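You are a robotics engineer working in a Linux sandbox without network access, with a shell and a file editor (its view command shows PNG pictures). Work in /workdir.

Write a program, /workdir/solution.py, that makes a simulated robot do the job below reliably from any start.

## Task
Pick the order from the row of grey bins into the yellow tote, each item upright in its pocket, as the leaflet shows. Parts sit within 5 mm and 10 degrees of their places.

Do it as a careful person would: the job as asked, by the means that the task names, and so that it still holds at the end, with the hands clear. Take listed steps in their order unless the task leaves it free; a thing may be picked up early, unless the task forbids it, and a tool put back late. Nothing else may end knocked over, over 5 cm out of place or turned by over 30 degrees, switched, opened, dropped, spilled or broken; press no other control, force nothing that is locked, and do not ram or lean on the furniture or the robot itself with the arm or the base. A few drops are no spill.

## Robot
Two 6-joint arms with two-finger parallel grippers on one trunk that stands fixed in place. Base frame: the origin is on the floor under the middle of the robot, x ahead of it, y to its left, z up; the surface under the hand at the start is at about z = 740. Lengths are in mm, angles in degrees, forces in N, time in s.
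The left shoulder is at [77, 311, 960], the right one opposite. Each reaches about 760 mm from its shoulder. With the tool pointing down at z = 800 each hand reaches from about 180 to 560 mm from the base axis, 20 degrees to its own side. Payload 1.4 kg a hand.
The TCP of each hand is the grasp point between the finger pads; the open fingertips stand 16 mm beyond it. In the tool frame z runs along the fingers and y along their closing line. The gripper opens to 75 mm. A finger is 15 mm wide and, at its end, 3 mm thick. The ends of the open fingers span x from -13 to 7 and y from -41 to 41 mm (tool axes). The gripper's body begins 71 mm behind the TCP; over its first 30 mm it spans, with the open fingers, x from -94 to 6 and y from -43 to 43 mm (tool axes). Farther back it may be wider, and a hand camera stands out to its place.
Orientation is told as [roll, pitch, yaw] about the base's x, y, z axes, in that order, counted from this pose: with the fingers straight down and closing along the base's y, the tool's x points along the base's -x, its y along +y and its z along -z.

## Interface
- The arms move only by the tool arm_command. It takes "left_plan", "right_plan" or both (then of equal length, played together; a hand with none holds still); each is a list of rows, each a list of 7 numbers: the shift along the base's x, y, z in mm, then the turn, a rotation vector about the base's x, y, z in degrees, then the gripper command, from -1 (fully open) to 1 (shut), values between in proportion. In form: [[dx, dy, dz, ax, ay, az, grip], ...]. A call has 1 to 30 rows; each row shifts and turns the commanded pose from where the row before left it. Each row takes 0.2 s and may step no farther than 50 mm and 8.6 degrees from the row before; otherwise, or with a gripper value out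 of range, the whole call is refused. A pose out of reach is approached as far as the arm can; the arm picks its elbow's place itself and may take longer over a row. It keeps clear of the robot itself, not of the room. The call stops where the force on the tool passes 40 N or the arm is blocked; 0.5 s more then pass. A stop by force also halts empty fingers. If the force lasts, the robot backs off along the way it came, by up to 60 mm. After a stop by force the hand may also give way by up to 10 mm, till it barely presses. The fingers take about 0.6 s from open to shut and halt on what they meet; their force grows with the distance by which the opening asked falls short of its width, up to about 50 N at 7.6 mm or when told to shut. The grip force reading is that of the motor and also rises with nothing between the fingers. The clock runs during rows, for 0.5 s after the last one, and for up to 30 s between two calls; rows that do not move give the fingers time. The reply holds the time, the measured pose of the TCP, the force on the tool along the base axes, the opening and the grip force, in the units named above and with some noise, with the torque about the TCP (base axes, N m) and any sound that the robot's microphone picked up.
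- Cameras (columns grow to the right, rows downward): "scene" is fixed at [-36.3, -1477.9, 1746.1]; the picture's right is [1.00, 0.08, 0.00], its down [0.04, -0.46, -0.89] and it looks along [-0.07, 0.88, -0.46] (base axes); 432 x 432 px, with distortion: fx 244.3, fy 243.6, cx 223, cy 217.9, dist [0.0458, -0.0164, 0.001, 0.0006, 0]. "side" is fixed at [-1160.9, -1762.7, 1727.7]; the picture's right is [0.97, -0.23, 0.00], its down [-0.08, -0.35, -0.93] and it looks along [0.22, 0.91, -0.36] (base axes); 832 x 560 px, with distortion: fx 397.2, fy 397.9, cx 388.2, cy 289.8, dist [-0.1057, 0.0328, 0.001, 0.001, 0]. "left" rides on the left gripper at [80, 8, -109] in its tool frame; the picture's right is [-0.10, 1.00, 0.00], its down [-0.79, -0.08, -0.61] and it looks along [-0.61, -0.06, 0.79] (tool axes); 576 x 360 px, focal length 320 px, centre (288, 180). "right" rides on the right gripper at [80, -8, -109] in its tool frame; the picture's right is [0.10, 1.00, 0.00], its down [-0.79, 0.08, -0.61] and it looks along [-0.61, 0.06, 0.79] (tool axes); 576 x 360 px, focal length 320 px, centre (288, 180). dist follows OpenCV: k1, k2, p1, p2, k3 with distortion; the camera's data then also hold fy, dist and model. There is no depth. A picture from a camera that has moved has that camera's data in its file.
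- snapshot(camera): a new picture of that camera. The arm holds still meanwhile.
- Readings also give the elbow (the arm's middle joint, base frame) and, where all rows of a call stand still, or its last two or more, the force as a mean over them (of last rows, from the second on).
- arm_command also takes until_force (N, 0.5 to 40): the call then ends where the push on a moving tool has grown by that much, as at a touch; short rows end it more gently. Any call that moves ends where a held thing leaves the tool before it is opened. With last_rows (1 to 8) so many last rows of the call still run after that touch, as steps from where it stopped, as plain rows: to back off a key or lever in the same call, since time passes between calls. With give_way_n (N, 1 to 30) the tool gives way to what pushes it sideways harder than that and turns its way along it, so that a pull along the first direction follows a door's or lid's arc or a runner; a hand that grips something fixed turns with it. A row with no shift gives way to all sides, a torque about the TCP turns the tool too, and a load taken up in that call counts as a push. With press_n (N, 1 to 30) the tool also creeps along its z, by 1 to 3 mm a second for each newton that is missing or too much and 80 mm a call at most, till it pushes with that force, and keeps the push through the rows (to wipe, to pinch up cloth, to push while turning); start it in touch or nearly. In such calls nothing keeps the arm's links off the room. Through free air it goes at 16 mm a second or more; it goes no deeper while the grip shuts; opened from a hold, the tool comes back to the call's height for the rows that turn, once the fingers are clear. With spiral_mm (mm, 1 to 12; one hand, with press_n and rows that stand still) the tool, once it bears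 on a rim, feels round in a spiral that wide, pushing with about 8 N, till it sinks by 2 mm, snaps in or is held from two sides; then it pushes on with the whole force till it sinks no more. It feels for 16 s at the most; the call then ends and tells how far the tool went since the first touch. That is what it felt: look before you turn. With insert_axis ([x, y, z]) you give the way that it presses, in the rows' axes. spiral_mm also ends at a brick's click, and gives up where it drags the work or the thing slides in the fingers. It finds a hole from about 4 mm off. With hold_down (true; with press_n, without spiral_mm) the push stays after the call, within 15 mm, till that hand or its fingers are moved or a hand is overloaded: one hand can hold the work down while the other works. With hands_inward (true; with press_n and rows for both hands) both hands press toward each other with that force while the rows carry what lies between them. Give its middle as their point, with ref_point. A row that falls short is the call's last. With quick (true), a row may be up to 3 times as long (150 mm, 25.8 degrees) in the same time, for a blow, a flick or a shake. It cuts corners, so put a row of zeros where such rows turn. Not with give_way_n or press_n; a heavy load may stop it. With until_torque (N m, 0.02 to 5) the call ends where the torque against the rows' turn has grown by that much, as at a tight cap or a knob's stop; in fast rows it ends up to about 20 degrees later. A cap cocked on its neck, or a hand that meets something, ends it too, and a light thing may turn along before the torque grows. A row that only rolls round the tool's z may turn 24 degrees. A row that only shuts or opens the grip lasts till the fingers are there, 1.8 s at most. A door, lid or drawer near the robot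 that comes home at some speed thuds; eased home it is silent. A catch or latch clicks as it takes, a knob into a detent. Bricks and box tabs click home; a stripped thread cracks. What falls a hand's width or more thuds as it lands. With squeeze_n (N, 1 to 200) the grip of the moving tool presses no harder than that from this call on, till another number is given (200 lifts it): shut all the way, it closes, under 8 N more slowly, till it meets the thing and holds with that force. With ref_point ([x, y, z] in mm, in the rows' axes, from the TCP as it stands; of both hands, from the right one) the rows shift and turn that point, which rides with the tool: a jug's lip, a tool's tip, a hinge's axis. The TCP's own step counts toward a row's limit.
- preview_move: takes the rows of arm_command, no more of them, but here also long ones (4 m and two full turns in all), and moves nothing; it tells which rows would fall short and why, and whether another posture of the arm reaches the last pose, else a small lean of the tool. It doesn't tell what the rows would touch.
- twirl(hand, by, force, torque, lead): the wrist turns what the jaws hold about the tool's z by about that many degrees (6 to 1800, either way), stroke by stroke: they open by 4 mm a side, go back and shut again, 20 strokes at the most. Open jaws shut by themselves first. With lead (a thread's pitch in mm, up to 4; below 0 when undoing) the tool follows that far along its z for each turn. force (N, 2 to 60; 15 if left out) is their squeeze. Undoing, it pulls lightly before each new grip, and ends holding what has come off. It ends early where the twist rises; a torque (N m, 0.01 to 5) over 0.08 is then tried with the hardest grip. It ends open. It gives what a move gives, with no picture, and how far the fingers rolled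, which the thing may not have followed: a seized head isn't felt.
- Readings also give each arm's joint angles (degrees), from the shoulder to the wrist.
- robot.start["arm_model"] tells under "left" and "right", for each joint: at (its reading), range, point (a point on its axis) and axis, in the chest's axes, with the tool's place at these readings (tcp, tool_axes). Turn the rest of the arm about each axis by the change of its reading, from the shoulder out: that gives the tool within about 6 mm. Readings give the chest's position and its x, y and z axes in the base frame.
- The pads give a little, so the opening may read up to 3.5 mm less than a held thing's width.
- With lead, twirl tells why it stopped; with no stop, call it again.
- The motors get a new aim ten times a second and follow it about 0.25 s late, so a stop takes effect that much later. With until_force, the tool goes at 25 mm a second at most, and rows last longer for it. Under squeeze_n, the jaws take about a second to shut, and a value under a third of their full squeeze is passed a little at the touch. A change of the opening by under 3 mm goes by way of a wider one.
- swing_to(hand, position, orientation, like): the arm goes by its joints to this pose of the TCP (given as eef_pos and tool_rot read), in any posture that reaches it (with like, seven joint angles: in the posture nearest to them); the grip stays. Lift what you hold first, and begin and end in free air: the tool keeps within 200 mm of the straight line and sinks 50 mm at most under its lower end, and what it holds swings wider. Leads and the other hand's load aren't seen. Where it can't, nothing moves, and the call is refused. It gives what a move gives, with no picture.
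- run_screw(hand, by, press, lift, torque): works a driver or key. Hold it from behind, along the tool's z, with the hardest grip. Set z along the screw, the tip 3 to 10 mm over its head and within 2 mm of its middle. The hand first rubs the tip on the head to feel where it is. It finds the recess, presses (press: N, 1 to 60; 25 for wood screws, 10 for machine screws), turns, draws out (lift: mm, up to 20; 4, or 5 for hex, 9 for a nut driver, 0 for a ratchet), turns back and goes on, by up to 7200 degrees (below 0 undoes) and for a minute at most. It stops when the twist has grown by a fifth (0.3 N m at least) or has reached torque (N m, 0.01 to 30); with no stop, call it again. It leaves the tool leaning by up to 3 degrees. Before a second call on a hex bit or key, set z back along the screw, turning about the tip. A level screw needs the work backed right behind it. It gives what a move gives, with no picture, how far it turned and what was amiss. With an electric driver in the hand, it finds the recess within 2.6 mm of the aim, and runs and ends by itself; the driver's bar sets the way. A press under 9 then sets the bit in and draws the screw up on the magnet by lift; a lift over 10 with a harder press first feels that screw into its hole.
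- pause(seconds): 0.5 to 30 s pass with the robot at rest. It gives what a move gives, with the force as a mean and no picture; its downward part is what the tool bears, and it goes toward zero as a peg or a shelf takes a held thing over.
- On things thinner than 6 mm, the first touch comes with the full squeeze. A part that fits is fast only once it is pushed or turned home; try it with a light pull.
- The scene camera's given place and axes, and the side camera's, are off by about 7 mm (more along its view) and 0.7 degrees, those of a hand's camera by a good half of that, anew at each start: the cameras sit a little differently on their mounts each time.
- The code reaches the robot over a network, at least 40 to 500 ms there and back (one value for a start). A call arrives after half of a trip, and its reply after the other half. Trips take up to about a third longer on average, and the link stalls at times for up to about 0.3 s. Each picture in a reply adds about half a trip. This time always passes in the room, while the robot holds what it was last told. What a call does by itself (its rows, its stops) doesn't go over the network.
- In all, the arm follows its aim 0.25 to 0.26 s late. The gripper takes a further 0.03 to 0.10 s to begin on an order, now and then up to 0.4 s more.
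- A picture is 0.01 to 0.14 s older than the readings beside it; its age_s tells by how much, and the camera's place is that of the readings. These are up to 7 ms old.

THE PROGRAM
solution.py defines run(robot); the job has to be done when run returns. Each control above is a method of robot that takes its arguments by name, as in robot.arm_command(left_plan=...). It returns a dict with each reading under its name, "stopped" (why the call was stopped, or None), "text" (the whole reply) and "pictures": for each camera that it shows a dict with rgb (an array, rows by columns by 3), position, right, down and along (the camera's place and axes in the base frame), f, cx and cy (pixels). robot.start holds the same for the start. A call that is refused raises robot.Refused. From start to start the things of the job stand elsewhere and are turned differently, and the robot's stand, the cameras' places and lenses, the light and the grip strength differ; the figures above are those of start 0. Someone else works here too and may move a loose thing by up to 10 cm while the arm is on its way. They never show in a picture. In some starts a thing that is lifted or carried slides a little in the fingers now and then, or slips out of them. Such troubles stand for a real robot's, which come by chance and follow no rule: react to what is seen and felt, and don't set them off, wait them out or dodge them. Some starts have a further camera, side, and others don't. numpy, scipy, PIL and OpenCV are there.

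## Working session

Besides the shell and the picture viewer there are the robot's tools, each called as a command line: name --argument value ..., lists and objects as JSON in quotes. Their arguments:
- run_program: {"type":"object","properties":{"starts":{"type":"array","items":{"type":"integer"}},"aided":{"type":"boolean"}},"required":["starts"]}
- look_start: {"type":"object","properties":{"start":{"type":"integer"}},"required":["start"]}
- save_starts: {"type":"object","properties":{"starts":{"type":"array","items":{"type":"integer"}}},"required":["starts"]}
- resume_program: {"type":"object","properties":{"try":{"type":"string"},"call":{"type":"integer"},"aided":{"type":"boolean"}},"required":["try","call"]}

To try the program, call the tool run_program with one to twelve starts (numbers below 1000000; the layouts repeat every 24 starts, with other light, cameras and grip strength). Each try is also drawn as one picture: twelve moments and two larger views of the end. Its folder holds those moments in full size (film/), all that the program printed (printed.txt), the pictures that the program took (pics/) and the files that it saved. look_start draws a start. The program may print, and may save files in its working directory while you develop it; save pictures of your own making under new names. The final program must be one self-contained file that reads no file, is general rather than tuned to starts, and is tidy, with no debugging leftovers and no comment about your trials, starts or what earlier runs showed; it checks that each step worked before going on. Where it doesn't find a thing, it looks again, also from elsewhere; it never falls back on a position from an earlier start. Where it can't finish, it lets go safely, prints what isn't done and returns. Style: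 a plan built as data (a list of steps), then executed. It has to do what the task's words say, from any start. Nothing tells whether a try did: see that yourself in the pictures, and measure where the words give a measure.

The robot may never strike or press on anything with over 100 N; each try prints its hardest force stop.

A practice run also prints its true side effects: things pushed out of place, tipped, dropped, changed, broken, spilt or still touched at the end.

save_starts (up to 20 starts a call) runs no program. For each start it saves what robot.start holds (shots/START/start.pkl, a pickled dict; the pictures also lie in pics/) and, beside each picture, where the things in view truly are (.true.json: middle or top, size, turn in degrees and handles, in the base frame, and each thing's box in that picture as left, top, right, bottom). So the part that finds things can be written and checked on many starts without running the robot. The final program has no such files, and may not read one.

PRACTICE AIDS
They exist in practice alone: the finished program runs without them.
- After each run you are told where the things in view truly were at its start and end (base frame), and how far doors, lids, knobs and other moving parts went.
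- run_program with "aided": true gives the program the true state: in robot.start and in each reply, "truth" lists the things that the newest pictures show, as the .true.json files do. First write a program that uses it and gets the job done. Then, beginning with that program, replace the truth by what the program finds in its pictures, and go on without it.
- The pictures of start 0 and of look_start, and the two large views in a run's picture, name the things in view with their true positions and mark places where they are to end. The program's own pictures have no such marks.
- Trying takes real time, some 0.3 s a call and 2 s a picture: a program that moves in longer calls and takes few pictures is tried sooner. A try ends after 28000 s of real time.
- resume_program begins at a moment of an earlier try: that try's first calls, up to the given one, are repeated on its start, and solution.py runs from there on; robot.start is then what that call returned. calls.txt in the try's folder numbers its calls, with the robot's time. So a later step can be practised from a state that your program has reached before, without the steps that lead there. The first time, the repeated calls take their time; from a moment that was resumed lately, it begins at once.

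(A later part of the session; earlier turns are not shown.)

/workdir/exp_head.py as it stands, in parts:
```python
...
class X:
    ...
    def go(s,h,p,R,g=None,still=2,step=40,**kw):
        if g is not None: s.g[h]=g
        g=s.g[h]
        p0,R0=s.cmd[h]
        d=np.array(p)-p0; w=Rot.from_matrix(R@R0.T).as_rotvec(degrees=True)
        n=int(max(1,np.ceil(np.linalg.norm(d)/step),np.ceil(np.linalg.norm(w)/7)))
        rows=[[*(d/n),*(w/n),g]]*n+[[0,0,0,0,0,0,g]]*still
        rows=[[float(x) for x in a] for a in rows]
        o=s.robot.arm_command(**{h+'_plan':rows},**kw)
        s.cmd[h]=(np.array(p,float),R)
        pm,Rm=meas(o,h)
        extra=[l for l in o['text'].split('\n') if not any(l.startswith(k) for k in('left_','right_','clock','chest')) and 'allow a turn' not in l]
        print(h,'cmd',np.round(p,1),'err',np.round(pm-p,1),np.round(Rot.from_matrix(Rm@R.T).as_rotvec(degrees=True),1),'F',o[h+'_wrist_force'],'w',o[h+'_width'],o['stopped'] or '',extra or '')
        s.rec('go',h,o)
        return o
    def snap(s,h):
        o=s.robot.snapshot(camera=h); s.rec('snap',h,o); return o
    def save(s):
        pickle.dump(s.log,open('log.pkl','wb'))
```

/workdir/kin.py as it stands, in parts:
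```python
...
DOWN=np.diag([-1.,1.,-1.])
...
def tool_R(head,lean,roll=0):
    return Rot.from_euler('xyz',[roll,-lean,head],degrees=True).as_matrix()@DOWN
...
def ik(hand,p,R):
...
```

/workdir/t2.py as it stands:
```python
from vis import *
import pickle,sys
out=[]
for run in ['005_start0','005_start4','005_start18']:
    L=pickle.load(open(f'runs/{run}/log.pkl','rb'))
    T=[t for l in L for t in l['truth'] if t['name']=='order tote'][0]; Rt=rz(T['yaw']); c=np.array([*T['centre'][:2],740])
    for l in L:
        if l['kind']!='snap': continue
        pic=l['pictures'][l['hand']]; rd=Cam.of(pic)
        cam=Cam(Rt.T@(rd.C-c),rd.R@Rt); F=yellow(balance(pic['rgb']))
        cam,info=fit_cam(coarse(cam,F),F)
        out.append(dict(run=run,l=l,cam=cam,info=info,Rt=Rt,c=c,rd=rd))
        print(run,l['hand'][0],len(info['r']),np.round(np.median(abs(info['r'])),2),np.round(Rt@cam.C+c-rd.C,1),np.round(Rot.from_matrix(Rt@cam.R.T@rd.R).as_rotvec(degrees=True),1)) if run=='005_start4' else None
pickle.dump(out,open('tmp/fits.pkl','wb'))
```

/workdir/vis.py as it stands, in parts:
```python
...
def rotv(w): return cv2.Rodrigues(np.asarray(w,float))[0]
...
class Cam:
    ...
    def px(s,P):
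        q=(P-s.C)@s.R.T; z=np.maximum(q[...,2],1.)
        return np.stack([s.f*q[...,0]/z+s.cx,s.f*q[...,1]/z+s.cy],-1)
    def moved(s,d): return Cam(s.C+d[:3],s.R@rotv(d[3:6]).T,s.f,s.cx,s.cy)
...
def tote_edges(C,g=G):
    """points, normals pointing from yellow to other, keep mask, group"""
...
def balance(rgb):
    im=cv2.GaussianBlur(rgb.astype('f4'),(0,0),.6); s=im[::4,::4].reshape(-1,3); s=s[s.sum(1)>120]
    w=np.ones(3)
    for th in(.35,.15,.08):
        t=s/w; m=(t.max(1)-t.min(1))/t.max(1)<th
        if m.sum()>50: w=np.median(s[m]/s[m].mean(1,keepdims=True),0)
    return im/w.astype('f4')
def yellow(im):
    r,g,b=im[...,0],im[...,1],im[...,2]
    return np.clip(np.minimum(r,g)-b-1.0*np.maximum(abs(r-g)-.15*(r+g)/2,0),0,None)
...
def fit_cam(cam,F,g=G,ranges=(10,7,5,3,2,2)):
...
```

```bash
cd /workdir; cat > t3.py <<'E'
from vis import *
import vis,pickle
D=pickle.load(open('tmp/fits.pkl','rb'))
g=dict(G); keys=['px','py','r','sq','ra','rb','zc','zt','zf','ix','iy','oy','ch']
f=320.5; bias=0.
for d in D: d['F']=yellow(balance(d['l']['pictures'][d['l']['hand']]['rgb']))
for it in range(6):
    nk=len(keys)+4; A=np.zeros((nk,nk)); b=np.zeros(nk); rs=[]; gs=[]
    for d in D:
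        cam,info=fit_cam(d['cam'],d['F'],g,(3,2)); d['cam']=cam; d['info']=info
        idx,n,tg=info['idx'],info['n'],info['tg']
        if len(idx)<250: continue
        def res(cam,g): return ((cam.px(tote_edges(cam.C,g)[0][idx])-tg)*n).sum(1)
        r=res(cam,g); P=tote_edges(cam.C,g)[0][idx]; gs.append(tote_edges(cam.C,g)[3][idx])
        Jc=np.stack([(((cam.moved(np.eye(6)[k]*e).px(P)-tg)*n).sum(1)-r)/e for k,e in enumerate([.01]*3+[1e-5]*3)],1)
        Jg=[(res(cam,{**g,k:g[k]+.01})-r)/.01 for k in keys]
        Jg+=[(res(Cam(cam.C,cam.R,cam.f+.01,cam.cx,cam.cy),g)-r)/.01,n[:,0],n[:,1],np.ones(len(r))]
        Jg=np.stack(Jg,1); w=1/(1+(r/.7)**2)**2; sw=np.sqrt(w)[:,None]
        Jc*=sw; Jg*=sw; Q,_=np.linalg.qr(Jc); Jg-=Q@(Q.T@Jg)
        A+=Jg.T@Jg; b+=Jg.T@(r*sw[:,0]); rs.append(r)
    x=-np.linalg.solve(A+np.eye(nk)*.5,b)
    for k,v in zip(keys,x): g[k]+=v
    for d in D: d['cam'].f+=x[-4]; d['cam'].cx+=x[-3]; d['cam'].cy+=x[-2]
    rs=np.concatenate(rs); gs=np.concatenate(gs)
    print(np.median(abs(rs)).round(3),{k:round(float(v),2) for k,v in g.items()},np.round([D[0]['cam'].f,D[0]['cam'].cx,D[0]['cam'].cy,x[-1]],2))
print([(k,(gs==k).sum(),np.median(rs[gs==k]).round(2),np.median(abs(rs[gs==k])).round(2)) for k in range(6)])
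print(np.sqrt(np.diag(np.linalg.inv(A))).round(2)*.3)
E
time python3 t3.py
```

```text
0.33 {'px': 69.12, 'py': 43.21, 'r': 23.81, 'sq': 23.91, 'ra': 27.84, 'rb': 15.94, 'zc': 31.07, 'ch': 3.2, 'zt': 34.37, 'zf': 6.0, 'ix': 173.41, 'iy': 86.57, 'ox': 179.5, 'oy': 93.06, 'zr': 44.0} [3.1998e+02 2.8728e+02 1.7914e+02 4.0000e-02]
0.183 {'px': 69.13, 'py': 43.13, 'r': 23.75, 'sq': 23.87, 'ra': 27.8, 'rb': 15.89, 'zc': 31.38, 'ch': 3.13, 'zt': 34.58, 'zf': 6.56, 'ix': 173.07, 'iy': 86.21, 'ox': 179.5, 'oy': 93.07, 'zr': 44.0} [3.2011e+02 2.8731e+02 1.7946e+02 6.0000e-02]
0.137 {'px': 69.14, 'py': 43.12, 'r': 23.73, 'sq': 23.85, 'ra': 27.79, 'rb': 15.87, 'zc': 31.45, 'ch': 3.15, 'zt': 34.66, 'zf': 6.71, 'ix': 172.98, 'iy': 86.13, 'ox': 179.5, 'oy': 93.07, 'zr': 44.0} [3.2019e+02 2.8737e+02 1.7959e+02 6.0000e-02]
0.13 {'px': 69.14, 'py': 43.11, 'r': 23.73, 'sq': 23.85, 'ra': 27.79, 'rb': 15.88, 'zc': 31.47, 'ch': 3.15, 'zt': 34.67, 'zf': 6.73, 'ix': 172.96, 'iy': 86.12, 'ox': 179.5, 'oy': 93.08, 'zr': 44.0} [3.2026e+02 2.8736e+02 1.7966e+02 6.0000e-02]
0.128 {'px': 69.14, 'py': 43.12, 'r': 23.73, 'sq': 23.85, 'ra': 27.8, 'rb': 15.88, 'zc': 31.49, 'ch': 3.15, 'zt': 34.69, 'zf': 6.73, 'ix': 172.95, 'iy': 86.12, 'ox': 179.5, 'oy': 93.08, 'zr': 44.0} [3.2030e+02 2.8739e+02 1.7967e+02 6.0000e-02]
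0.129 {'px': 69.14, 'py': 43.11, 'r': 23.73, 'sq': 23.86, 'ra': 27.79, 'rb': 15.88, 'zc': 31.49, 'ch': 3.14, 'zt': 34.69, 'zf': 6.73, 'ix': 172.95, 'iy': 86.12, 'ox': 179.5, 'oy': 93.09, 'zr': 44.0} [3.2030e+02 2.8740e+02 1.7965e+02 6.0000e-02]
[(0, np.int64(6685), np.float64(-0.07), np.float64(0.16)), (1, np.int64(4423), np.float64(-0.08), np.float64(0.14)), (2, np.int64(951), np.float64(-0.07), np.float64(0.12)), (3, np.int64(3288), np.float64(-0.04), np.float64(0.1)), (4, np.int64(5795), np.float64(-0.07), np.float64(0.12)), (5, np.int64(5789), np.float64(-0.06), np.float64(0.13))]
[0.009 0.009 0.012 0.015 0.018 0.018 0.027 0.024 0.021 0.018 0.018 0.024
 0.024 0.147 0.054 0.135 0.009]
real	0m15.885s
user	0m15.997s
sys	0m0.076s
```

```bash
cd /workdir; sed -i "s/^G=dict.*/G=dict(px=69.,py=43.,r=23.7,sq=23.8,ra=27.75,rb=15.85,zc=29.,ch=3.1,zt=32.1,zf=4.2,ix=172.6,iy=85.95,ox=179.1,oy=92.9,zr=41.4)/" vis.py; sed -i 's/if run==.005_start4. else None/if 0 else None/' t2.py; python3 t2.py; cat > t4.py <<'E'
from vis import *
from kin import *
import pickle
from scipy.optimize import least_squares
np.set_printoptions(linewidth=200,suppress=True,precision=2)
D=pickle.load(open('tmp/fits.pkl','rb'))
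def chain(m,q):
    M=np.eye(3); t=np.zeros(3); A=[];Pt=[]
    for i in range(7):
        a=np.array(m['axis'][i],float)
        if not a.any(): continue
        a/=np.linalg.norm(a); c=np.array(m['point'][i]); A.append(M@a); Pt.append(M@c+t+[0,0,960])
        Mi=rotv(a*np.radians(q[i]-m['at'][i])); t=M@(c-Mi@c)+t; M=M@Mi
    return np.array(A),np.array(Pt),M@m['tcp']+t+[0,0,960],M@np.array(m['tool_axes']).T
if __name__=='__main__':
  for run in ['005_start0','005_start4','005_start18']:
    st=pickle.load(open(f'shots/{run[9:]}/start.pkl','rb'))
    for h in('right','left'):
        S=[d for d in D if d['run']==run and d['l']['hand']==h and len(d['info']['r'])>230 and np.median(abs(d['info']['r']))<.25]
        print(run,h,len(S))
        for d in S:
            l=d['l']; A,Pt,p,R=chain(st['arm_model'][h],l[h+'_joint angles']); rd=d['rd']
            Rm=Rot.from_euler('xyz',l[h+'_tool_rot'],degrees=True).as_matrix()@DOWN; pm=np.array(l[h+'_eef_pos'])
            C=d['Rt']@d['cam'].C+d['c']; E=d['Rt']@d['cam'].R.T@rd.R
            tcp=C+E@(pm-rd.C)
            if run!='005_start18': print('  q',np.array(l[h+'_joint angles'])[[0,1,3,4,5,6]].round(0),'dC',(C-rd.C).round(1),'dtcp',(tcp-pm).round(1),'rot(tool)',(Rm.T@Rot.from_matrix(E).as_rotvec(degrees=True)).round(1),'F',np.round(l[h+'_wrist_force']), 'fk',np.linalg.norm(p-pm).round(1))
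        print('  mount',Rm.T@(rd.C-pm))
E
python3 t4.py
```

```text
005_start0 right 12Traceback (most recent call last):
  File "/workdir/t4.py", line 22, in <module>
    l=d['l']; A,Pt,p,R=chain(st['arm_model'][h],l[h+'_joint angles']); rd=d['rd']
                                                ~^^^^^^^^^^^^^^^^^^^
KeyError: 'right_joint angles'
```

```bash
cd /workdir; python3 - <<'E'
import pickle
L=pickle.load(open('runs/005_start0/log.pkl','rb'))
print(L[2].keys()); print(L[1].keys()); print({k:v for k,v in L[2]['pictures']['right'].items() if k!='rgb'})
E
sed -i "s/    for l in L:/    for i,l in enumerate(L):/; s/        pic=l\['pictures'\]/        l={**L[i-1],**l}; pic=l['pictures']/" t2.py; python3 t2.py; python3 t4.py
```

```text
dict_keys(['kind', 'hand', 'cmd', 'stopped', 'taken', 'truth', 'pictures'])
dict_keys(['kind', 'hand', 'cmd', 'stopped', 'clock', 'left_eef_pos', 'left_tool_rot', 'left_wrist_force', 'left_mean force', 'left_moment', 'left_width', 'left_finger_force', 'left_joint angles', 'left_elbow', 'right_eef_pos', 'right_tool_rot', 'right_wrist_force', 'right_mean force', 'right_moment', 'right_width', 'right_finger_force', 'right_joint angles', 'right_elbow', "right joints allow a turn about the tool's z of", 'chest position', 'chest axes', 'truth', 'pictures'])
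{'position': array([ 348.6, -118.1, 1040.1]), 'right': array([-0.6269,  0.7791,  0.0009]), 'down': array([0.6113, 0.4911, 0.6204]), 'along': array([ 0.483 ,  0.3895, -0.7842]), 'f': 320.5, 'cx': 288.0, 'cy': 180.0, 'age_s': 0.105}
005_start0 right 12
  q [34. 47. 49. 83. 90.  0.] dC [4.7 0.5 0.1] dtcp [ 1.8 -4.9 -3.9] rot(tool) [ 1.8  2.8 -0.4] F [-2. -2. -0.] fk 0.4
  q [34. 47. 49. 83. 90.  0.] dC [4.3 1.6 0.5] dtcp [ 1.  -4.  -3.7] rot(tool) [ 1.8  2.9 -0.5] F [-3. -3. -0.] fk 0.3
  q [34. 49. 39. 83. 90. -0.] dC [ 3.1 -0.5 -2.2] dtcp [ 0.2 -5.7 -7.6] rot(tool) [ 1.7  3.1 -0.5] F [6. 4. 2.] fk 0.3
  q [34. 56. 35. 79. 90.  0.] dC [ 2.3 -1.  -1.6] dtcp [-0.7 -6.1 -7. ] rot(tool) [ 1.7  3.1 -0.6] F [2. 1. 1.] fk 0.5
  q [ 34.  57.  33.  80.  87. -19.] dC [ 1.5 -1.7 -0.9] dtcp [-1.1 -7.1 -6.9] rot(tool) [ 0.8  3.5 -0.3] F [-5. -4. -1.] fk 0.3
  q [33. 58. 32. 81. 93. 19.] dC [ 0.7  0.9 -3.5] dtcp [-2.6 -3.6 -8. ] rot(tool) [ 2.5  2.5 -1. ] F [6. 4. 1.] fk 0.3
  q [34. 62. 30. 69. 90.  0.] dC [ 0.5 -2.4 -4.1] dtcp [ -1.9  -7.2 -10.7] rot(tool) [ 1.7  3.3 -0.5] F [6. 4. 1.] fk 0.7
  q [34. 65. 30. 55. 90.  0.] dC [-0.1 -2.5 -4.7] dtcp [ -1.6  -6.3 -12.1] rot(tool) [ 1.6  3.4 -0.6] F [-0. -0.  1.] fk 0.3
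  q [34. 53. 56. 31. 90.  0.] dC [ 3.4  0.1 -3.8] dtcp [  3.   -2.8 -11.3] rot(tool) [ 1.5  3.2 -0.6] F [ 6.  4. -0.] fk 0.3
  q [34. 38. 51. 61. 90.  0.] dC [ 2.4 -0.3 -2.9] dtcp [  0.9  -3.8 -10. ] rot(tool) [ 1.5  3.2 -0.7] F [-5. -4. -3.] fk 0.2
  q [34. 22. 82. 31. 90.  0.] dC [ 2.6  0.5 -5.7] dtcp [  2.5  -2.  -13.8] rot(tool) [ 1.5  3.4 -0.6] F [4. 3. 1.] fk 0.2
  q [34. 47. 50. 83. 90.  0.] dC [5.  0.7 0. ] dtcp [ 1.8 -4.6 -4.1] rot(tool) [ 1.7  2.8 -0.5] F [-5. -4. -2.] fk 0.3
  mount [  80.1    -8.61 -109.28]
005_start0 left 14
  q [23. 46. 51. 81. 90. -0.] dC [10.2  0.3  0.9] dtcp [ 4.1  8.7 -5.9] rot(tool) [-1.5  4.8 -1.8] F [-8.  3. -4.] fk 0.6
  q [23. 46. 50. 81. 90. -0.] dC [10.2 -0.3  1. ] dtcp [ 4.2  8.3 -5.9] rot(tool) [-1.6  4.8 -1.8] F [-7.  3. -2.] fk 0.2
  q [23. 32. 68. 80. 90. -0.] dC [11.8 -1.1  3. ] dtcp [ 4.8  8.  -3.8] rot(tool) [-1.6  5.2 -1.9] F [ 4. -1.  2.] fk 0.2
  q [23. 45. 46. 80. 90.  0.] dC [ 7.7  2.1 -0.7] dtcp [ 1.9 10.9 -9.3] rot(tool) [-1.6  5.3 -2. ] F [ 5. -2.  1.] fk 0.6
  q [23. 54. 39. 77. 90.  0.] dC [ 5.6  2.9 -1. ] dtcp [-0.2 11.6 -9.7] rot(tool) [-1.6  5.2 -1.9] F [-6.  3. -1.] fk 0.4
  q [23. 53. 40. 78. 93. 19.] dC [ 6.6  2.5 -2. ] dtcp [-0.5 11.  -9.6] rot(tool) [-3.2  4.5 -1.4] F [-5.  1. -1.] fk 0.3
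  q [ 24.  53.  40.  77.  87. -18.] dC [ 5.1  3.1 -0.3] dtcp [ 0.1 11.5 -9.4] rot(tool) [ 0.1  5.6 -2.3] F [-4.  2. -2.] fk 0.6
  q [23. 48. 56. 57. 90. -0.] dC [ 7.4  1.8 -1.9] dtcp [  2.4   9.4 -12.4] rot(tool) [-1.4  5.5 -1.7] F [ 5. -3.  1.] fk 0.3
  q [23. 45. 67. 38. 90. -0.] dC [ 7.2  1.9 -3.6] dtcp [  3.8   8.8 -15.6] rot(tool) [-1.5  5.6 -1.6] F [ 5. -2.  0.] fk 0.8
  q [23. 37. 85. 18. 90.  0.] dC [ 7.3  2.6 -5.6] dtcp [  5.8   8.7 -18.2] rot(tool) [-1.5  5.6 -1.6] F [ 3. -2. -1.] fk 0.4
  q [23. 30. 98.  3. 90. -0.] dC [ 7.3  1.5 -8.2] dtcp [  7.9   6.7 -21.2] rot(tool) [-1.5  5.6 -1.5] F [ 4. -2. -1.] fk 0.9
  q [23. 20. 78. 51. 90.  0.] dC [ 7.6  1.9 -3.6] dtcp [  4.7   9.1 -14.9] rot(tool) [-1.6  5.3 -1.8] F [ 1. -1. -1.] fk 0.6
  q [ 23.   8. 101.  27.  90.   0.] dC [ 7.   1.5 -6.8] dtcp [  6.8   7.2 -19.4] rot(tool) [-1.6  5.4 -1.6] F [ 4. -2.  1.] fk 0.3
  q [23. 46. 52. 81. 90.  0.] dC [10.7  1.   0.4] dtcp [ 4.5  9.7 -6.3] rot(tool) [-1.5  4.8 -2. ] F [ 3. -1.  0.] fk 0.4
  mount [  80.08    7.57 -109.32]
005_start4 right 12
  q [28. 31. 76. 73. 90.  0.] dC [0.8 6.1 2.1] dtcp [-0.4 -2.5 -1.8] rot(tool) [1.9 2.7 2.4] F [-4. -1. -1.] fk 0.3
  q [28. 31. 76. 73. 90.  0.] dC [0.6 6.7 2.3] dtcp [-0.6 -1.9 -1.7] rot(tool) [1.9 2.8 2.4] F [-2. -2. -2.] fk 0.6
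  q [29. 18. 89. 74. 90.  0.] dC [0.6 7.3 3.6] dtcp [-0.9 -1.7 -0.5] rot(tool) [2.  2.9 2.4] F [ 2.  1. -0.] fk 0.2
  q [29. 26. 77. 68. 90.  0.] dC [-0.7  5.4  1.4] dtcp [-1.5 -3.1 -3.7] rot(tool) [2.  2.9 2.4] F [-1. -1.  0.] fk 0.4
  q [29. 33. 74. 62. 90.  0.] dC [-0.8  4.9  0.9] dtcp [-1.5 -3.6 -4.2] rot(tool) [2.  2.9 2.4] F [-4. -3. -0.] fk 0.5
  q [ 29.  33.  75.  63.  87. -19.] dC [-2.6  3.5  1.6] dtcp [-2.4 -4.3 -4.4] rot(tool) [0.9 3.5 2.6] F [4. 2. 1.] fk 0.4
  q [28. 33. 74. 63. 93. 19.] dC [ 1.   7.4 -0.5] dtcp [-1.2 -0.9 -4.5] rot(tool) [2.7 2.3 2. ] F [-3. -2. -0.] fk 0.2
  q [28. 31. 83. 46. 90.  0.] dC [-1.1  4.9 -0.7] dtcp [-1.3 -3.3 -6.8] rot(tool) [2.  3.1 2.3] F [2. 1. 0.] fk 0.3
  q [28. 30. 92. 28. 90.  0.] dC [-1.3  4.  -2.7] dtcp [-0.7 -3.6 -9.7] rot(tool) [1.9 3.2 2.3] F [ 3.  1. -1.] fk 0.6
  q [ 28.  24. 105.  11.  90.   0.] dC [-2.1  4.9 -4.3] dtcp [ -0.5  -2.1 -11.6] rot(tool) [2.  3.2 2.2] F [ 2.  2. -1.] fk 0.3
  q [29.  7. 96. 47. 90.  0.] dC [-2.3  4.3 -2. ] dtcp [-1.5 -3.2 -8.7] rot(tool) [2.  3.1 2.3] F [ 1. -0. -1.] fk 0.3
  q [28. 31. 76. 72. 90.  0.] dC [0.7 6.1 1.8] dtcp [-0.5 -2.2 -2.1] rot(tool) [1.8 2.7 2.4] F [-3. -3. -1.] fk 0.4
  mount [  80.98   -8.02 -109.38]
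005_start4 left 12
  q [36. 45. 53. 82. 90.  0.] dC [-2.7 -3.9 -8.1] dtcp [ -1.7   6.9 -12.2] rot(tool) [ 1.2  3.  -8.6] F [ 3. -3.  0.] fk 0.5
  q [36. 45. 53. 82. 90.  0.] dC [-3.3 -5.3 -7.4] dtcp [ -2.    5.7 -11.5] rot(tool) [ 1.1  3.1 -8.7] F [ 1. -1.  1.] fk 0.3
  q [36. 29. 73. 79. 90.  0.] dC [-3.5 -6.3 -5.7] dtcp [ -2.5   5.  -10. ] rot(tool) [ 1.   3.3 -8.6] F [ 3. -3.  1.] fk 0.3
  q [36. 39. 55. 76. 90.  0.] dC [-3.3 -4.6 -7.1] dtcp [ -1.7   6.  -12.3] rot(tool) [ 1.1  3.2 -8.6] F [-4.  2. -1.] fk 0.3
  q [36. 48. 50. 73. 90.  0.] dC [-3.1 -3.6 -7.6] dtcp [ -1.5   7.  -12.8] rot(tool) [ 1.1  3.2 -8.6] F [-5.  4. -2.] fk 0.6
  q [36. 48. 50. 73. 93. 19.] dC [ 2.3 -6.  -7.7] dtcp [  0.1   5.7 -13.4] rot(tool) [ 0.3  3.4 -8.3] F [ 4. -2.  1.] fk 0.7
  q [ 37.  48.  50.  73.  87. -18.] dC [-8.2 -0.5 -8.9] dtcp [ -4.    7.8 -13.5] rot(tool) [ 2.1  2.9 -8.9] F [-1.  1. -2.] fk 0.1
  q [36. 43. 63. 54. 90. -0.] dC [-4.1 -4.2 -8. ] dtcp [ -2.5   5.  -14.3] rot(tool) [ 1.5  3.4 -8.3] F [-2.  1. -1.] fk 0.2
  q [36. 42. 73. 36. 90. -0.] dC [-3.8 -3.2 -8.4] dtcp [ -1.5   5.3 -15.5] rot(tool) [ 1.5  3.5 -8.3] F [ 1. -2.  0.] fk 0.2
  q [36. 34. 90. 16. 90.  0.] dC [-4.1 -3.2 -8.7] dtcp [ -1.1   4.2 -16.3] rot(tool) [ 1.7  3.5 -8.1] F [ 4. -3.  0.] fk 0.5
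  q [36. 18. 82. 50. 90.  0.] dC [-4.5 -5.3 -7.7] dtcp [ -2.1   3.1 -14.5] rot(tool) [ 1.5  3.3 -8.3] F [-0. -1. -2.] fk 0.4
  q [36. 45. 53. 82. 90.  0.] dC [-2.5 -3.3 -7.9] dtcp [ -1.1   7.4 -11.9] rot(tool) [ 1.3  2.9 -8.8] F [-0.  0.  1.] fk 0.5
  mount [  80.24    7.92 -109.27]
005_start18 right 12
  mount [  79.52   -7.2  -109.04]
005_start18 left 12
  mount [  79.79    8.01 -109.24]
```

```bash
cd /workdir; cat > t5.py <<'E'
from t4 import *
def torques(A,Pt,p,R,load=0.):
    # point masses along the arm
    M=[(0,Pt[1],0),(1,(Pt[1]+Pt[2])/2,1.4),(2,(Pt[2]+Pt[3])/2,1.0),(3,(Pt[3]+Pt[4])/2,.45),(4,Pt[5],.4),(5,p+R@[-35,0,-95],.7),(5,p,load)]
    tau=np.zeros(6)
    for k,c,m in M:
        for j in range(k+1): tau[j]+=A[j]@np.cross((c-Pt[j])/1000,[0,0,-9.81*m])
    return tau
IDX=[0,1,3,4,5,6]
def predict(m,d,x,feat):
    l=d['l'];h=l['hand']; rd=d['rd']; A,Pt,p,R=d['ch']; tau=d['tau']
    dq=x[:6]+x[12:18]*tau+x[18:24]*np.tanh(tau/.1)
    q=np.array(l[h+'_joint angles'],float); q[IDX]+=dq
    _,_,p2,R2=chain(m,q)
    E=R2@R.T; C=p2+E@(rd.C-p); Rc=rd.R@E.T
    return C+R2@x[6:9]+x[24:27], Rc@(R2@rotv(np.radians(x[9:12]))@R2.T).T
for name,sig in [('offs+mount',[3]*6+[3]*3+[.4]*3+[1e-4]*12+[1e-3]*3),('+flex',[3]*6+[3]*3+[.4]*3+[1]*6+[1e-4]*6+[1e-3]*3),('+flex+base',[3]*6+[3]*3+[.4]*3+[1]*6+[1e-4]*6+[3]*3)]:
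  print(name); sig=np.array(sig)
  for run in ['005_start0','005_start4','005_start18']:
    st=pickle.load(open(f'shots/{run[9:]}/start.pkl','rb'))
    S=[d for d in D if d['run']==run and len(d['info']['r'])>230 and np.median(abs(d['info']['r']))<.25]
    for d in S:
        h=d['l']['hand']; d['ch']=chain(st['arm_model'][h],d['l'][h+'_joint angles']); d['tau']=torques(*d['ch'])
    def res(X,raw=False):
        o=[]; T=X[54:]
        for d in S:
            h=d['l']['hand']; x=X[:27] if h=='left' else X[27:54]
            C,Rc=predict(st['arm_model'][h],d,x,0)
            Rt=rz(T[3])@d['Rt']; Co=Rt@d['cam'].C+d['c']+T[:3]; Ro=d['cam'].R@Rt.T
            o.append(np.r_[Co-C,Rot.from_matrix(Ro.T@Rc).as_rotvec(degrees=True)])
        o=np.array(o)
        if raw: return o
        return np.r_[(o/[.5,.5,.5,.12,.12,.12]).ravel(),X[:27]/sig,X[27:54]/sig,T/[.3,.3,1,.3]]
    X=least_squares(res,np.zeros(58),x_scale=np.r_[sig,sig,1,1,1,1],max_nfev=8).x
    print(' ',run,'rms',res(X,True).std(0),'tote',X[54:])
    for x in (X[:27],X[27:54]): print('     dq',x[:6],'mt',x[6:12],'fl',x[12:18],'b',x[24:])
print(S[0]['tau'],S[8]['tau'])
E
time python3 t5.py
```

```text
offs+mount
  005_start0 rms [0.88 0.82 2.17 0.11 0.23 0.14] tote [-3.91  0.76  3.59  0.22]
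     dq [-0.37  3.28 -3.74  5.16  1.6   1.53] mt [-4.95  2.08 -1.83  0.13  0.58 -0.14] fl [ 0. -0.  0.  0.  0. -0.] b [ 0. -0. -0.]
     dq [ 0.31  2.03 -2.83  3.21  1.67 -0.45] mt [-0.51  0.54 -1.18  0.02  0.73 -0.  ] fl [ 0. -0.  0.  0.  0. -0.] b [ 0.  0. -0.]
  005_start4 rms [0.57 0.67 0.85 0.09 0.2  0.2 ] tote [-0.78 -0.41  2.75  0.73]
     dq [-1.01  0.82  0.06  1.83 -1.01  7.95] mt [-3.17  2.49  3.88  0.49  0.51 -0.25] fl [-0.  0.  0.  0.  0. -0.] b [ 0.  0. -0.]
     dq [ 0.17  2.3  -2.63  3.02  1.98  1.77] mt [ 0.66 -0.65 -2.44 -0.18  0.31  0.07] fl [-0. -0.  0.  0.  0.  0.] b [ 0.  0. -0.]
  005_start18 rms [0.37 0.56 0.85 0.1  0.13 0.13] tote [-0.7  -0.14  2.34 -0.17]
     dq [ 1.21  0.82 -0.72  0.06  2.31 -3.7 ] mt [ 2.76 -4.48 -4.22  0.24  0.2   0.24] fl [ 0. -0.  0.  0.  0.  0.] b [ 0. -0. -0.]
     dq [ 0.23  1.48 -1.51  2.15  2.38  2.38] mt [ 2.38  5.57 -4.25  0.17  0.42 -0.18] fl [ 0. -0.  0.  0.  0. -0.] b [ 0.  0. -0.]
+flex
  005_start0 rms [0.87 0.98 0.95 0.15 0.26 0.15] tote [-1.74  0.08  2.71  0.13]
     dq [ -0.36   4.61 -12.37   5.65   1.61   1.45] mt [-7.18  2.44  0.23  0.16  0.75 -0.16] fl [-0.   -0.12  1.53 -0.91 -0.05 -0.01] b [ 0. -0. -0.]
     dq [ 0.18  3.26 -5.92  3.49  1.68 -0.5 ] mt [-1.06  0.27 -0.01  0.01  0.78  0.01] fl [ 0.   -0.08  0.46 -0.09  0.06 -0.  ] b [ 0.  0. -0.]
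  005_start4 rms [0.55 0.67 0.5  0.14 0.12 0.2 ] tote [-0.64 -0.19  1.82  0.75]
     dq [-1.04  0.93  0.16  1.87 -1.02  7.94] mt [-2.53  2.56  4.92  0.5   0.46 -0.25] fl [-0.    0.01 -0.08  0.47  0.08 -0.  ] b [ 0.  0. -0.]
     dq [ 0.18  2.63 -6.72  3.07  1.98  1.77] mt [ 0.13 -0.59 -0.72 -0.18  0.39  0.06] fl [ 0.   -0.05  0.78 -0.1   0.04  0.  ] b [ 0. -0. -0.]
  005_start18 rms [0.35 0.55 0.61 0.08 0.1  0.13] tote [-0.47 -0.1   1.34 -0.17]
     dq [ 1.2   0.51 -2.55  0.06  2.31 -3.72] mt [ 2.62 -4.46 -2.55  0.24  0.25  0.24] fl [-0.    0.02  0.34  0.09  0.07  0.01] b [ 0. -0. -0.]
     dq [ 0.23  1.77 -4.69  2.2   2.37  2.38] mt [ 2.29  5.54 -2.72  0.17  0.46 -0.17] fl [-0.   -0.04  0.59  0.08  0.03 -0.  ] b [ 0.  0. -0.]
+flex+base
  005_start0 rms [0.73 0.6  0.74 0.09 0.16 0.14] tote [-0.21 -0.01  1.45  0.07]
     dq [-0.21  2.2  -4.02  6.26  1.57  1.6 ] mt [-2.26  1.62  0.26  0.12  0.14 -0.1 ] fl [ 0.   -0.05  0.19  0.32  0.09 -0.  ] b [13.16 -2.28 -8.52]
     dq [ 0.22  2.08 -1.28  3.84  1.64 -0.34] mt [ 2.9   1.09  0.13  0.07  0.3  -0.04] fl [-0.   -0.04 -0.3   0.71  0.18  0.  ] b [ 8.26  2.97 -4.54]
  005_start4 rms [0.43 0.59 0.37 0.1  0.08 0.2 ] tote [-0.13 -0.07  0.76  0.53]
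     dq [-0.52  0.76  0.28  2.16 -1.13  8.32] mt [-2.25  0.51  4.29  0.33  0.42 -0.18] fl [ 0.    0.01 -0.13  0.5   0.07 -0.  ] b [ 5.13  5.56 -3.4 ]
     dq [ 0.24  0.87 -2.86  3.11  1.87  2.12] mt [ 1.6   1.34 -0.59 -0.03  0.18 -0.02] fl [0.   0.   0.3  0.24 0.07 0.  ] b [ 7.67  1.39 -3.47]
  005_start18 rms [0.29 0.47 0.28 0.06 0.06 0.13] tote [-0.09 -0.02  0.51 -0.1 ]
     dq [ 1.07  0.1  -1.27  0.17  2.33 -3.78] mt [ 3.43 -4.12 -2.58  0.26  0.14  0.23] fl [0.   0.03 0.15 0.27 0.1  0.01] b [ 0.77 -2.43 -2.03]
     dq [ 0.24 -0.36 -0.55  2.21  2.39  2.32] mt [ 3.62  5.06 -2.49  0.14  0.25 -0.16] fl [-0.    0.03  0.12  0.4   0.07  0.  ] b [ 8.09  4.13 -2.58]
[ 0.    8.05  5.03  0.01  0.   -0.  ] [ 0.    8.56  5.51  0.81 -0.    0.  ]
real	0m16.464s
user	0m22.088s
sys	0m0.036s
```

```bash
cd /workdir; sed -i "s/        print(h,'cmd'/        if extra or o['stopped'] or np.linalg.norm(pm-p)>6: print(h,'cmd'/; s/and 'allow a turn' not in l\]/and 'allow a turn' not in l and 'mean' not in l]/" exp_head.py; cat > exp2.py <<'E'
def run(robot):
    x=X(robot)
    x.go('left',[330,250,1020],tool_R(-70,30),1)
    x.go('left',[380,150,1040],tool_R(-90,35),1)
    for hd,lean,p in [(0,45,[480,-80,900]),(0,10,[420,-80,880]),(45,45,[450,-50,900]),(90,45,[380,-20,900]),(-30,30,[430,-150,900]),(-70,10,[380,-120,900])]:
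        R=tool_R(hd,lean); print(ik('right',np.array(p),R))
        x.go('right',p,R,-1,still=3); x.snap('left')
    x.go('right',[480,-80,900],tool_R(0,45),-1)
    x.go('left',[300,120,1020],tool_R(-70,30),1); x.snap('left')
    x.go('left',[380,80,980],tool_R(-90,45),1); x.snap('left')
    x.save()
E
(sed '/^if __name__/,$d' kin.py; cat exp_head.py exp2.py) > solution.py
```

```text
(no output)
```

run_program --starts '[0]'

```text
start 0: the program ran to its end; ended at 33 s after 19 calls; force stops 0; side effects: none; picture: runs/006_start0/film.png
truly, at the start (base frame, mm): order tote middle [610.0, 66.0, 762.0], turned -83.0 degrees; mint tin middle [326.0, -31.0, 787.0], turned -96.0 degrees; mint tin middle [565.0, -242.0, 783.0], turned -82.0 degrees; vitamin jar middle [564.0, 345.0, 783.0], turned -173.0 degrees; crayon box middle [316.0, -231.0, 790.0], turned 10.0 degrees; crayon box middle [391.0, -429.0, 786.0], turned -121.0 degrees; vitamin jar middle [347.0, 346.0, 787.0], turned 60.0 degrees; vitamin jar middle [546.0, 427.0, 783.0], turned -144.0 degrees; mint tin middle [401.0, -114.0, 787.0], turned -22.0 degrees; fairy light box middle [413.0, 207.0, 789.0], turned 111.0 degrees; fairy light box middle [334.0, 103.0, 789.0], turned -95.0 degrees; liquorice tin middle [327.0, -117.0, 787.0], turned -135.0 degrees; zinc jar middle [329.0, 448.0, 787.0], turned -73.0 degrees; third pick bin middle [361.0, -71.0, 772.0], turned -88.0 degrees; first pick bin middle [361.0, 405.0, 772.0], turned -94.0 degrees; fourth pick bin middle [365.0, -304.0, 772.0], turned -83.0 degrees
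truly, at the end (base frame, mm): order tote middle [610.0, 66.0, 762.0], turned -83.0 degrees; mint tin middle [326.0, -31.0, 787.0], turned -96.0 degrees; mint tin middle [565.0, -242.0, 783.0], turned -82.0 degrees; vitamin jar middle [564.0, 345.0, 783.0], turned -173.0 degrees; crayon box middle [316.0, -231.0, 790.0], turned 10.0 degrees; crayon box middle [391.0, -429.0, 786.0], turned -121.0 degrees; vitamin jar middle [347.0, 346.0, 787.0], turned 60.0 degrees; vitamin jar middle [546.0, 427.0, 783.0], turned -144.0 degrees; mint tin middle [401.0, -114.0, 787.0], turned -22.0 degrees; fairy light box middle [413.0, 207.0, 789.0], turned 111.0 degrees; fairy light box middle [334.0, 103.0, 789.0], turned -95.0 degrees; third pick bin middle [361.0, -71.0, 772.0], turned -88.0 degrees; bulb box middle [401.0, 101.0, 783.0], turned -93.0 degrees; liquorice tin middle [327.0, -117.0, 787.0], turned -135.0 degrees; second pick bin middle [372.0, 146.0, 772.0], turned -94.0 degrees; fourth pick bin middle [365.0, -304.0, 772.0], turned -83.0 degrees
(array([ 33.37095612,  22.31114529,   0.        , 104.42076774,
        13.4019252 , 112.88914198,  24.97313308]), np.float64(363.0221925026598))
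(array([30.39999592, 36.23631539,  0.        , 78.58095015, 56.53520329,
       95.04118682, 30.0185996 ]), np.float64(435.8708462285483))
(array([ 29.88712846,  17.82326494,   0.        , 111.56519407,
         6.61968606,  79.37630303, -10.81118228]), np.float64(339.4614658452107))
(array([ 31.2284091 ,  19.09371699,   0.        , 106.73590211,
        26.76585153,  52.7961835 , -49.38899581]), np.float64(355.53721527216396))
(array([ 27.46097374,  19.85254864,   0.        , 100.36179185,
        42.53391332, 114.93012353,  53.61975291]), np.float64(375.7864339714267))
(array([27.03687152, 22.54880809,  0.        , 94.60543032, 64.08324246,
       99.92390981, 97.14431327]), np.float64(393.0778282560443))
```

```bash
cd /workdir; cat > t6.py <<'E'
from t4 import *
st=pickle.load(open('shots/0/start.pkl','rb'))
L=pickle.load(open('runs/006_start0/log.pkl','rb'))
X={'left':([-0.21,2.2,-4.02+1,6.26,1.57,1.6],[-2.26,1.62,0.26],[13.16,-2.28,-8.52]),'right':([0.22,2.08,-1.28-1.5,3.84+.3,1.64,-0.34],[2.9,1.09,0.13],[8.26,2.97,-4.54])}
def true(l,h):
    q=np.array(l[h+'_joint angles'],float); _,_,p,R=chain(st['arm_model'][h],q); q[[0,1,3,4,5,6]]+=X[h][0]; q[1]-=.4
    _,_,p2,R2=chain(st['arm_model'][h],q); return p,R,p2+X[h][2],R2
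ims=[]
for i,l in enumerate(L):
    if l['kind']!='snap': continue
    l={**L[i-1],**l}; pic=l['pictures']['left']; rd=Cam.of(pic)
    p,R,p2,R2=true(l,'left'); E=R2@R.T; cam=Cam(p2+E@(rd.C-p)+R2@X['left'][1],rd.R@E.T)
    _,_,p,R=true(l,'right')
    im=np.clip(pic['rgb'][...,::-1]**.6*(255/150**.6),0,255).astype('u1'); im=cv2.resize(im,None,fx=1.5,fy=1.5,interpolation=cv2.INTER_CUBIC)
    def ln(a,b,c): cv2.line(im,*[tuple(int(v) for v in cam.px(p+R@np.array(t,float))*1.5) for t in(a,b)],c,1)
    for x in range(-100,121,50): ln([x,0,20],[x,0,-250],(0,255,0) if x else (0,0,255))
    for z in range(0,-251,-50): ln([-100,0,z],[120,0,z],(0,255,0) if z else (0,0,255))
    cv2.circle(im,tuple(int(v) for v in cam.px(p+R@[80,-8,-109])*1.5),4,(255,0,255),-1)
    ims.append(im[::-1,::-1])
cv2.imwrite('tmp/m1.png',np.vstack([np.hstack([ims[0],ims[1]]),np.hstack([ims[3],ims[5]]),np.hstack([ims[6],ims[7]])]))
E
python3 t6.py
```

```text
(no output)
```

View /workdir/tmp/m1.png

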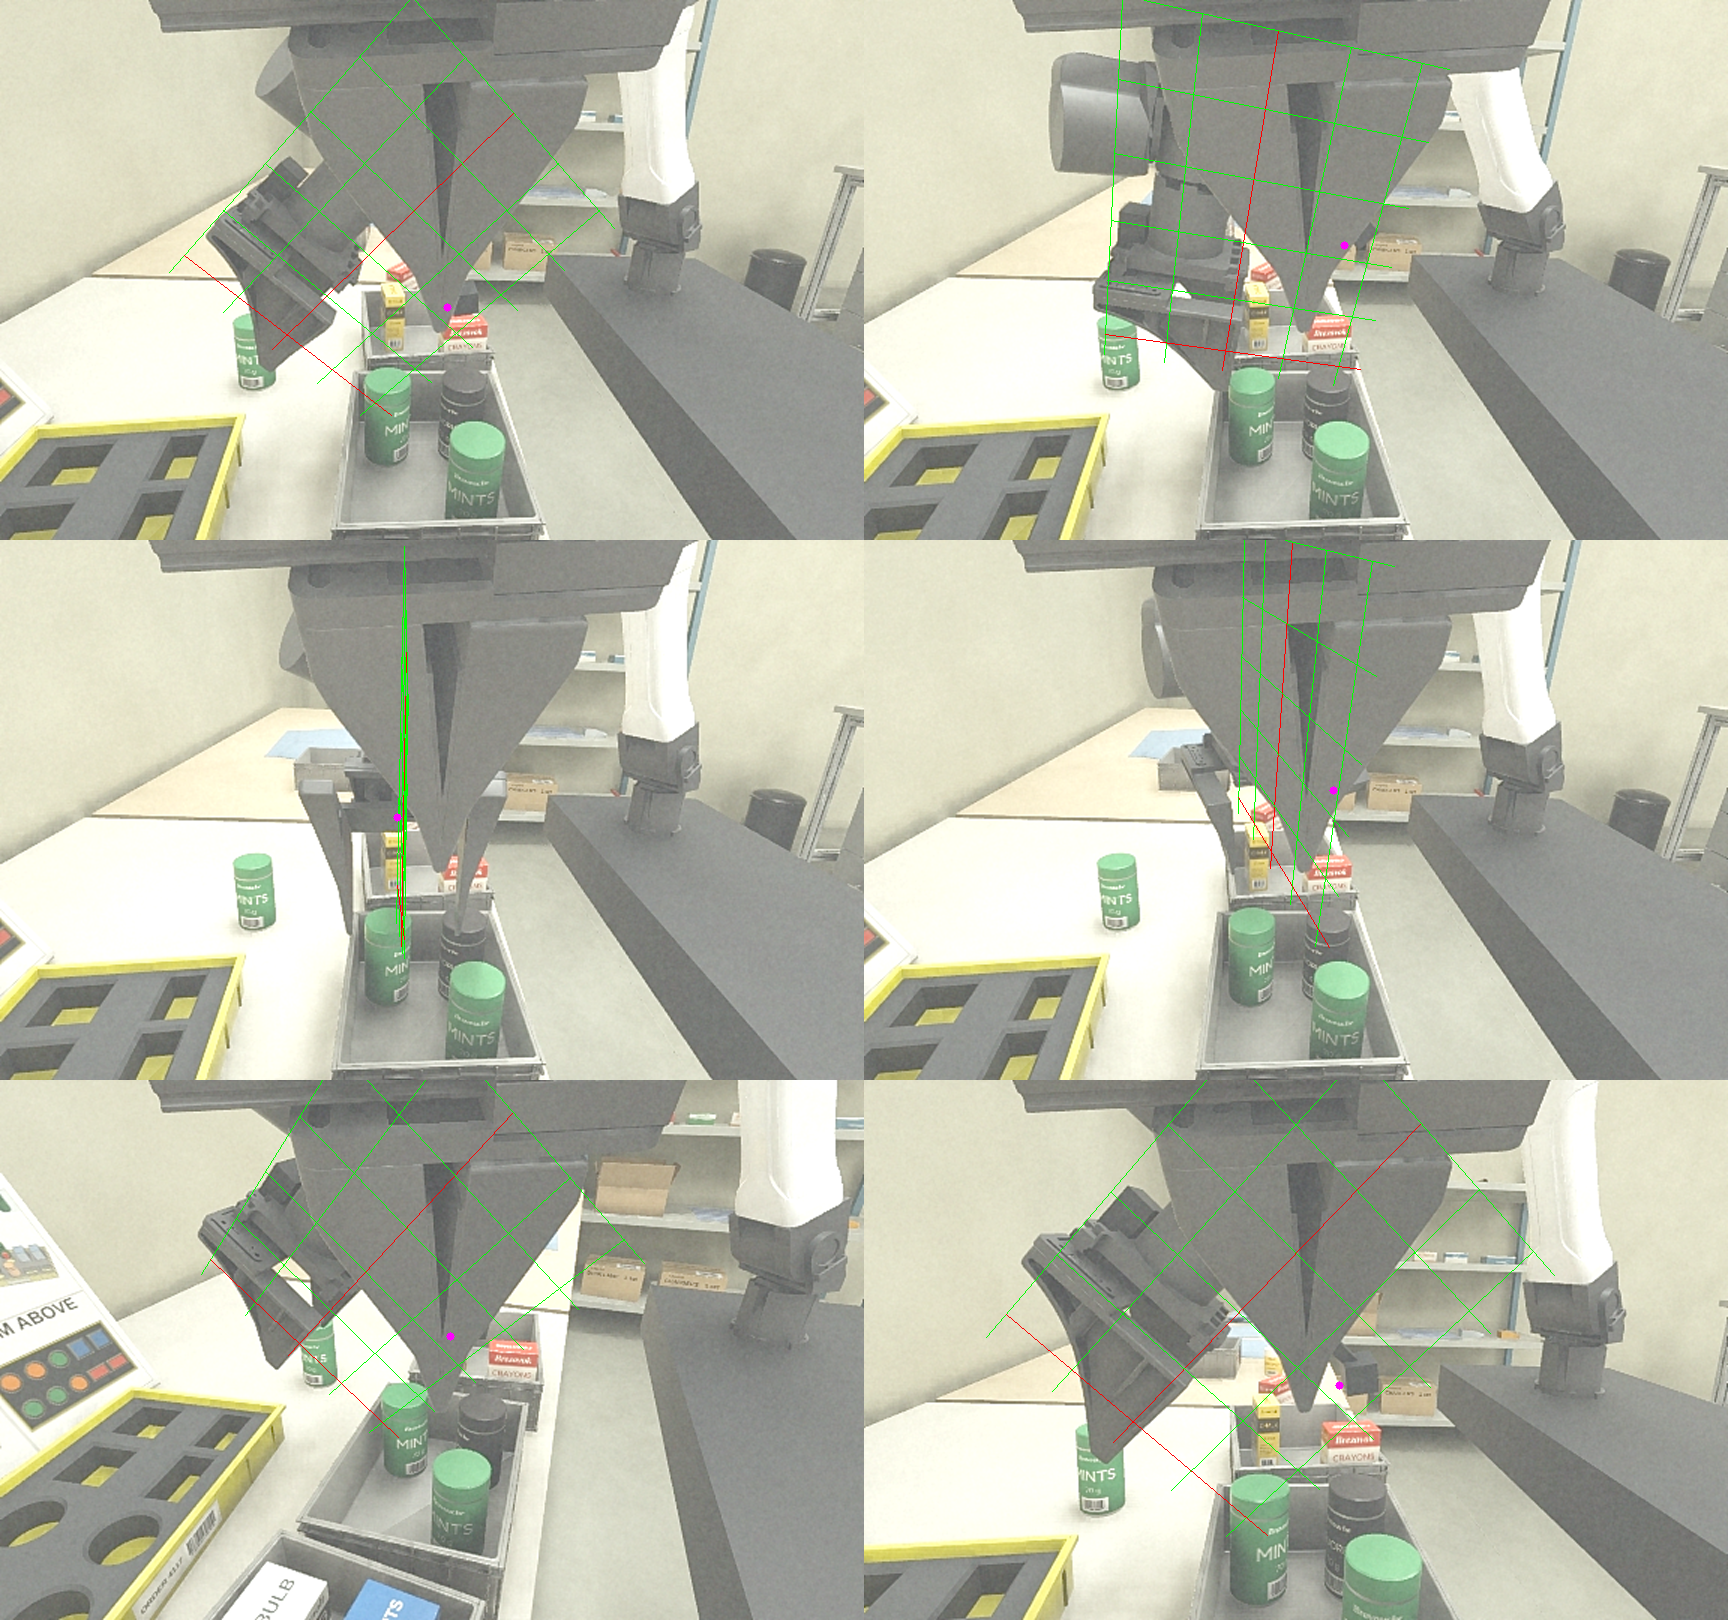

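```bash
cd /workdir; cat > exp2.py <<'E'
def run(robot):
    x=X(robot)
    x.go('left',[330,250,1020],tool_R(-60,50),1)
    R=tool_R(-80,70); p=np.array([400,70,1000]); print(ik('left',p,R))
    x.go('left',p,R,1)
    for hd,lean,p in [(0,45,[500,-130,930]),(0,60,[500,-130,930]),(50,60,[480,-60,930]),(80,60,[440,-60,930])]:
        R=tool_R(hd,lean)
        x.go('right',p,R,-1,still=3); x.snap('left')
    x.go('left',[330,250,1020],tool_R(-60,50),1)
    x.go('right',[500,-100,900],tool_R(30,30),1)
    # pull the tote with the shut fingers in a near pocket
    c=np.array([610,66,0.])+np.array([[.122,.993,0],[-.993,.122,0],[0,0,1]])@[69,-43,0]
    R=tool_R(30,20)
    x.go('right',c+[0,0,840],R,1)
    x.go('right',c+[0,0,782],R,1,step=10,until_force=15)
    x.go('right',c+[-60,-70,782],R,1,step=10)
    x.go('right',c+[-55,-65,860],R,1,step=20); x.snap('right')
    x.save()
E
(sed '/^if __name__/,$d' kin.py; cat exp_head.py exp2.py) > solution.py
```

```text
(no output)
```

run_program --starts '[0]' --aided true

```text
start 0: the program ran to its end; ended at 32 s after 17 calls; force stops 0; side effects: none; picture: runs/007_start0/film.png
truly, at the start (base frame, mm): order tote middle [610.0, 66.0, 762.0], turned -83.0 degrees; mint tin middle [326.0, -31.0, 787.0], turned -96.0 degrees; mint tin middle [565.0, -242.0, 783.0], turned -82.0 degrees; vitamin jar middle [564.0, 345.0, 783.0], turned -173.0 degrees; crayon box middle [316.0, -231.0, 790.0], turned 10.0 degrees; crayon box middle [391.0, -429.0, 786.0], turned -121.0 degrees; vitamin jar middle [347.0, 346.0, 787.0], turned 60.0 degrees; vitamin jar middle [546.0, 427.0, 783.0], turned -144.0 degrees; mint tin middle [401.0, -114.0, 787.0], turned -22.0 degrees; fairy light box middle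 [413.0, 207.0, 789.0], turned 111.0 degrees; fairy light box middle [334.0, 103.0, 789.0], turned -95.0 degrees; liquorice tin middle [327.0, -117.0, 787.0], turned -135.0 degrees; zinc jar middle [329.0, 448.0, 787.0], turned -73.0 degrees; third pick bin middle [361.0, -71.0, 772.0], turned -88.0 degrees; first pick bin middle [361.0, 405.0, 772.0], turned -94.0 degrees; fourth pick bin middle [365.0, -304.0, 772.0], turned -83.0 degrees
truly, at the end (base frame, mm): order tote middle [596.0, 55.0, 762.0], turned -87.0 degrees; mint tin middle [326.0, -31.0, 787.0], turned -96.0 degrees; mint tin middle [565.0, -242.0, 783.0], turned -82.0 degrees; vitamin jar middle [564.0, 345.0, 783.0], turned -173.0 degrees; crayon box middle [316.0, -231.0, 790.0], turned 10.0 degrees; crayon box middle [391.0, -429.0, 786.0], turned -121.0 degrees; vitamin jar middle [347.0, 346.0, 787.0], turned 60.0 degrees; vitamin jar middle [546.0, 427.0, 783.0], turned -144.0 degrees; mint tin middle [401.0, -114.0, 787.0], turned -22.0 degrees; fairy light box middle [413.0, 207.0, 789.0], turned 111.0 degrees; fairy light box middle [334.0, 103.0, 789.0], turned -95.0 degrees; third pick bin middle [361.0, -71.0, 772.0], turned -88.0 degrees; liquorice tin middle [327.0, -117.0, 787.0], turned -135.0 degrees; bulb box middle [401.0, 101.0, 783.0], turned -93.0 degrees; fourth pick bin middle [365.0, -304.0, 772.0], turned -83.0 degrees; second pick bin middle [372.0, 146.0, 772.0], turned -94.0 degrees
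(array([ 16.13372095,   2.48642178,   0.        , 119.26834236,
         7.8130736 ,  32.47493322, -34.88078469]), np.float64(312.5872643025311))
right cmd [575.7  -7.8 840. ] err [-10.9 -17.4  15.7] [ 2.1 -3.2  0.2] F [-3.4, -2.3, 1.0] w 0.0  ["right hand out of reach, approached as far as the arm can: row 4 (row 4: the arm can't take that pose from this posture; short by 28.0 mm and 2.0 degrees)"]
right cmd [575.7  -7.8 782. ] err [-15.8 -19.5  13.6] [ 1.1 -1.5  0.3] F [4.3, 1.2, 4.3] w 0.0  
right cmd [515.7 -77.8 782. ] err [ 6.9 -6.6 19.6] [ 4.1 -7.   0.2] F [6.4, 3.7, 1.0] w 0.0  
right cmd [520.7 -72.8 860. ] err [-14.7 -18.2   7.3] [ 1.2 -1.7  0.3] F [0.4, 0.0, -1.8] w 0.0
```

```bash
cd /workdir; sed -i 's/006_start0/007_start0/; s/if l\[.kind.\]!=.snap.: continue/if l["kind"]!="snap" or l["hand"]!="left": continue/; s/^cv2.imwrite.*/cv2.imwrite("tmp\/m1.png",np.vstack([np.hstack(ims[:2]),np.hstack(ims[2:4])]))/; s/range(-100,121,50)/range(-100,151,50)/; s/\[120,0,z\]/[150,0,z]/' t6.py; python3 t6.py
```

```text
(no output)
```

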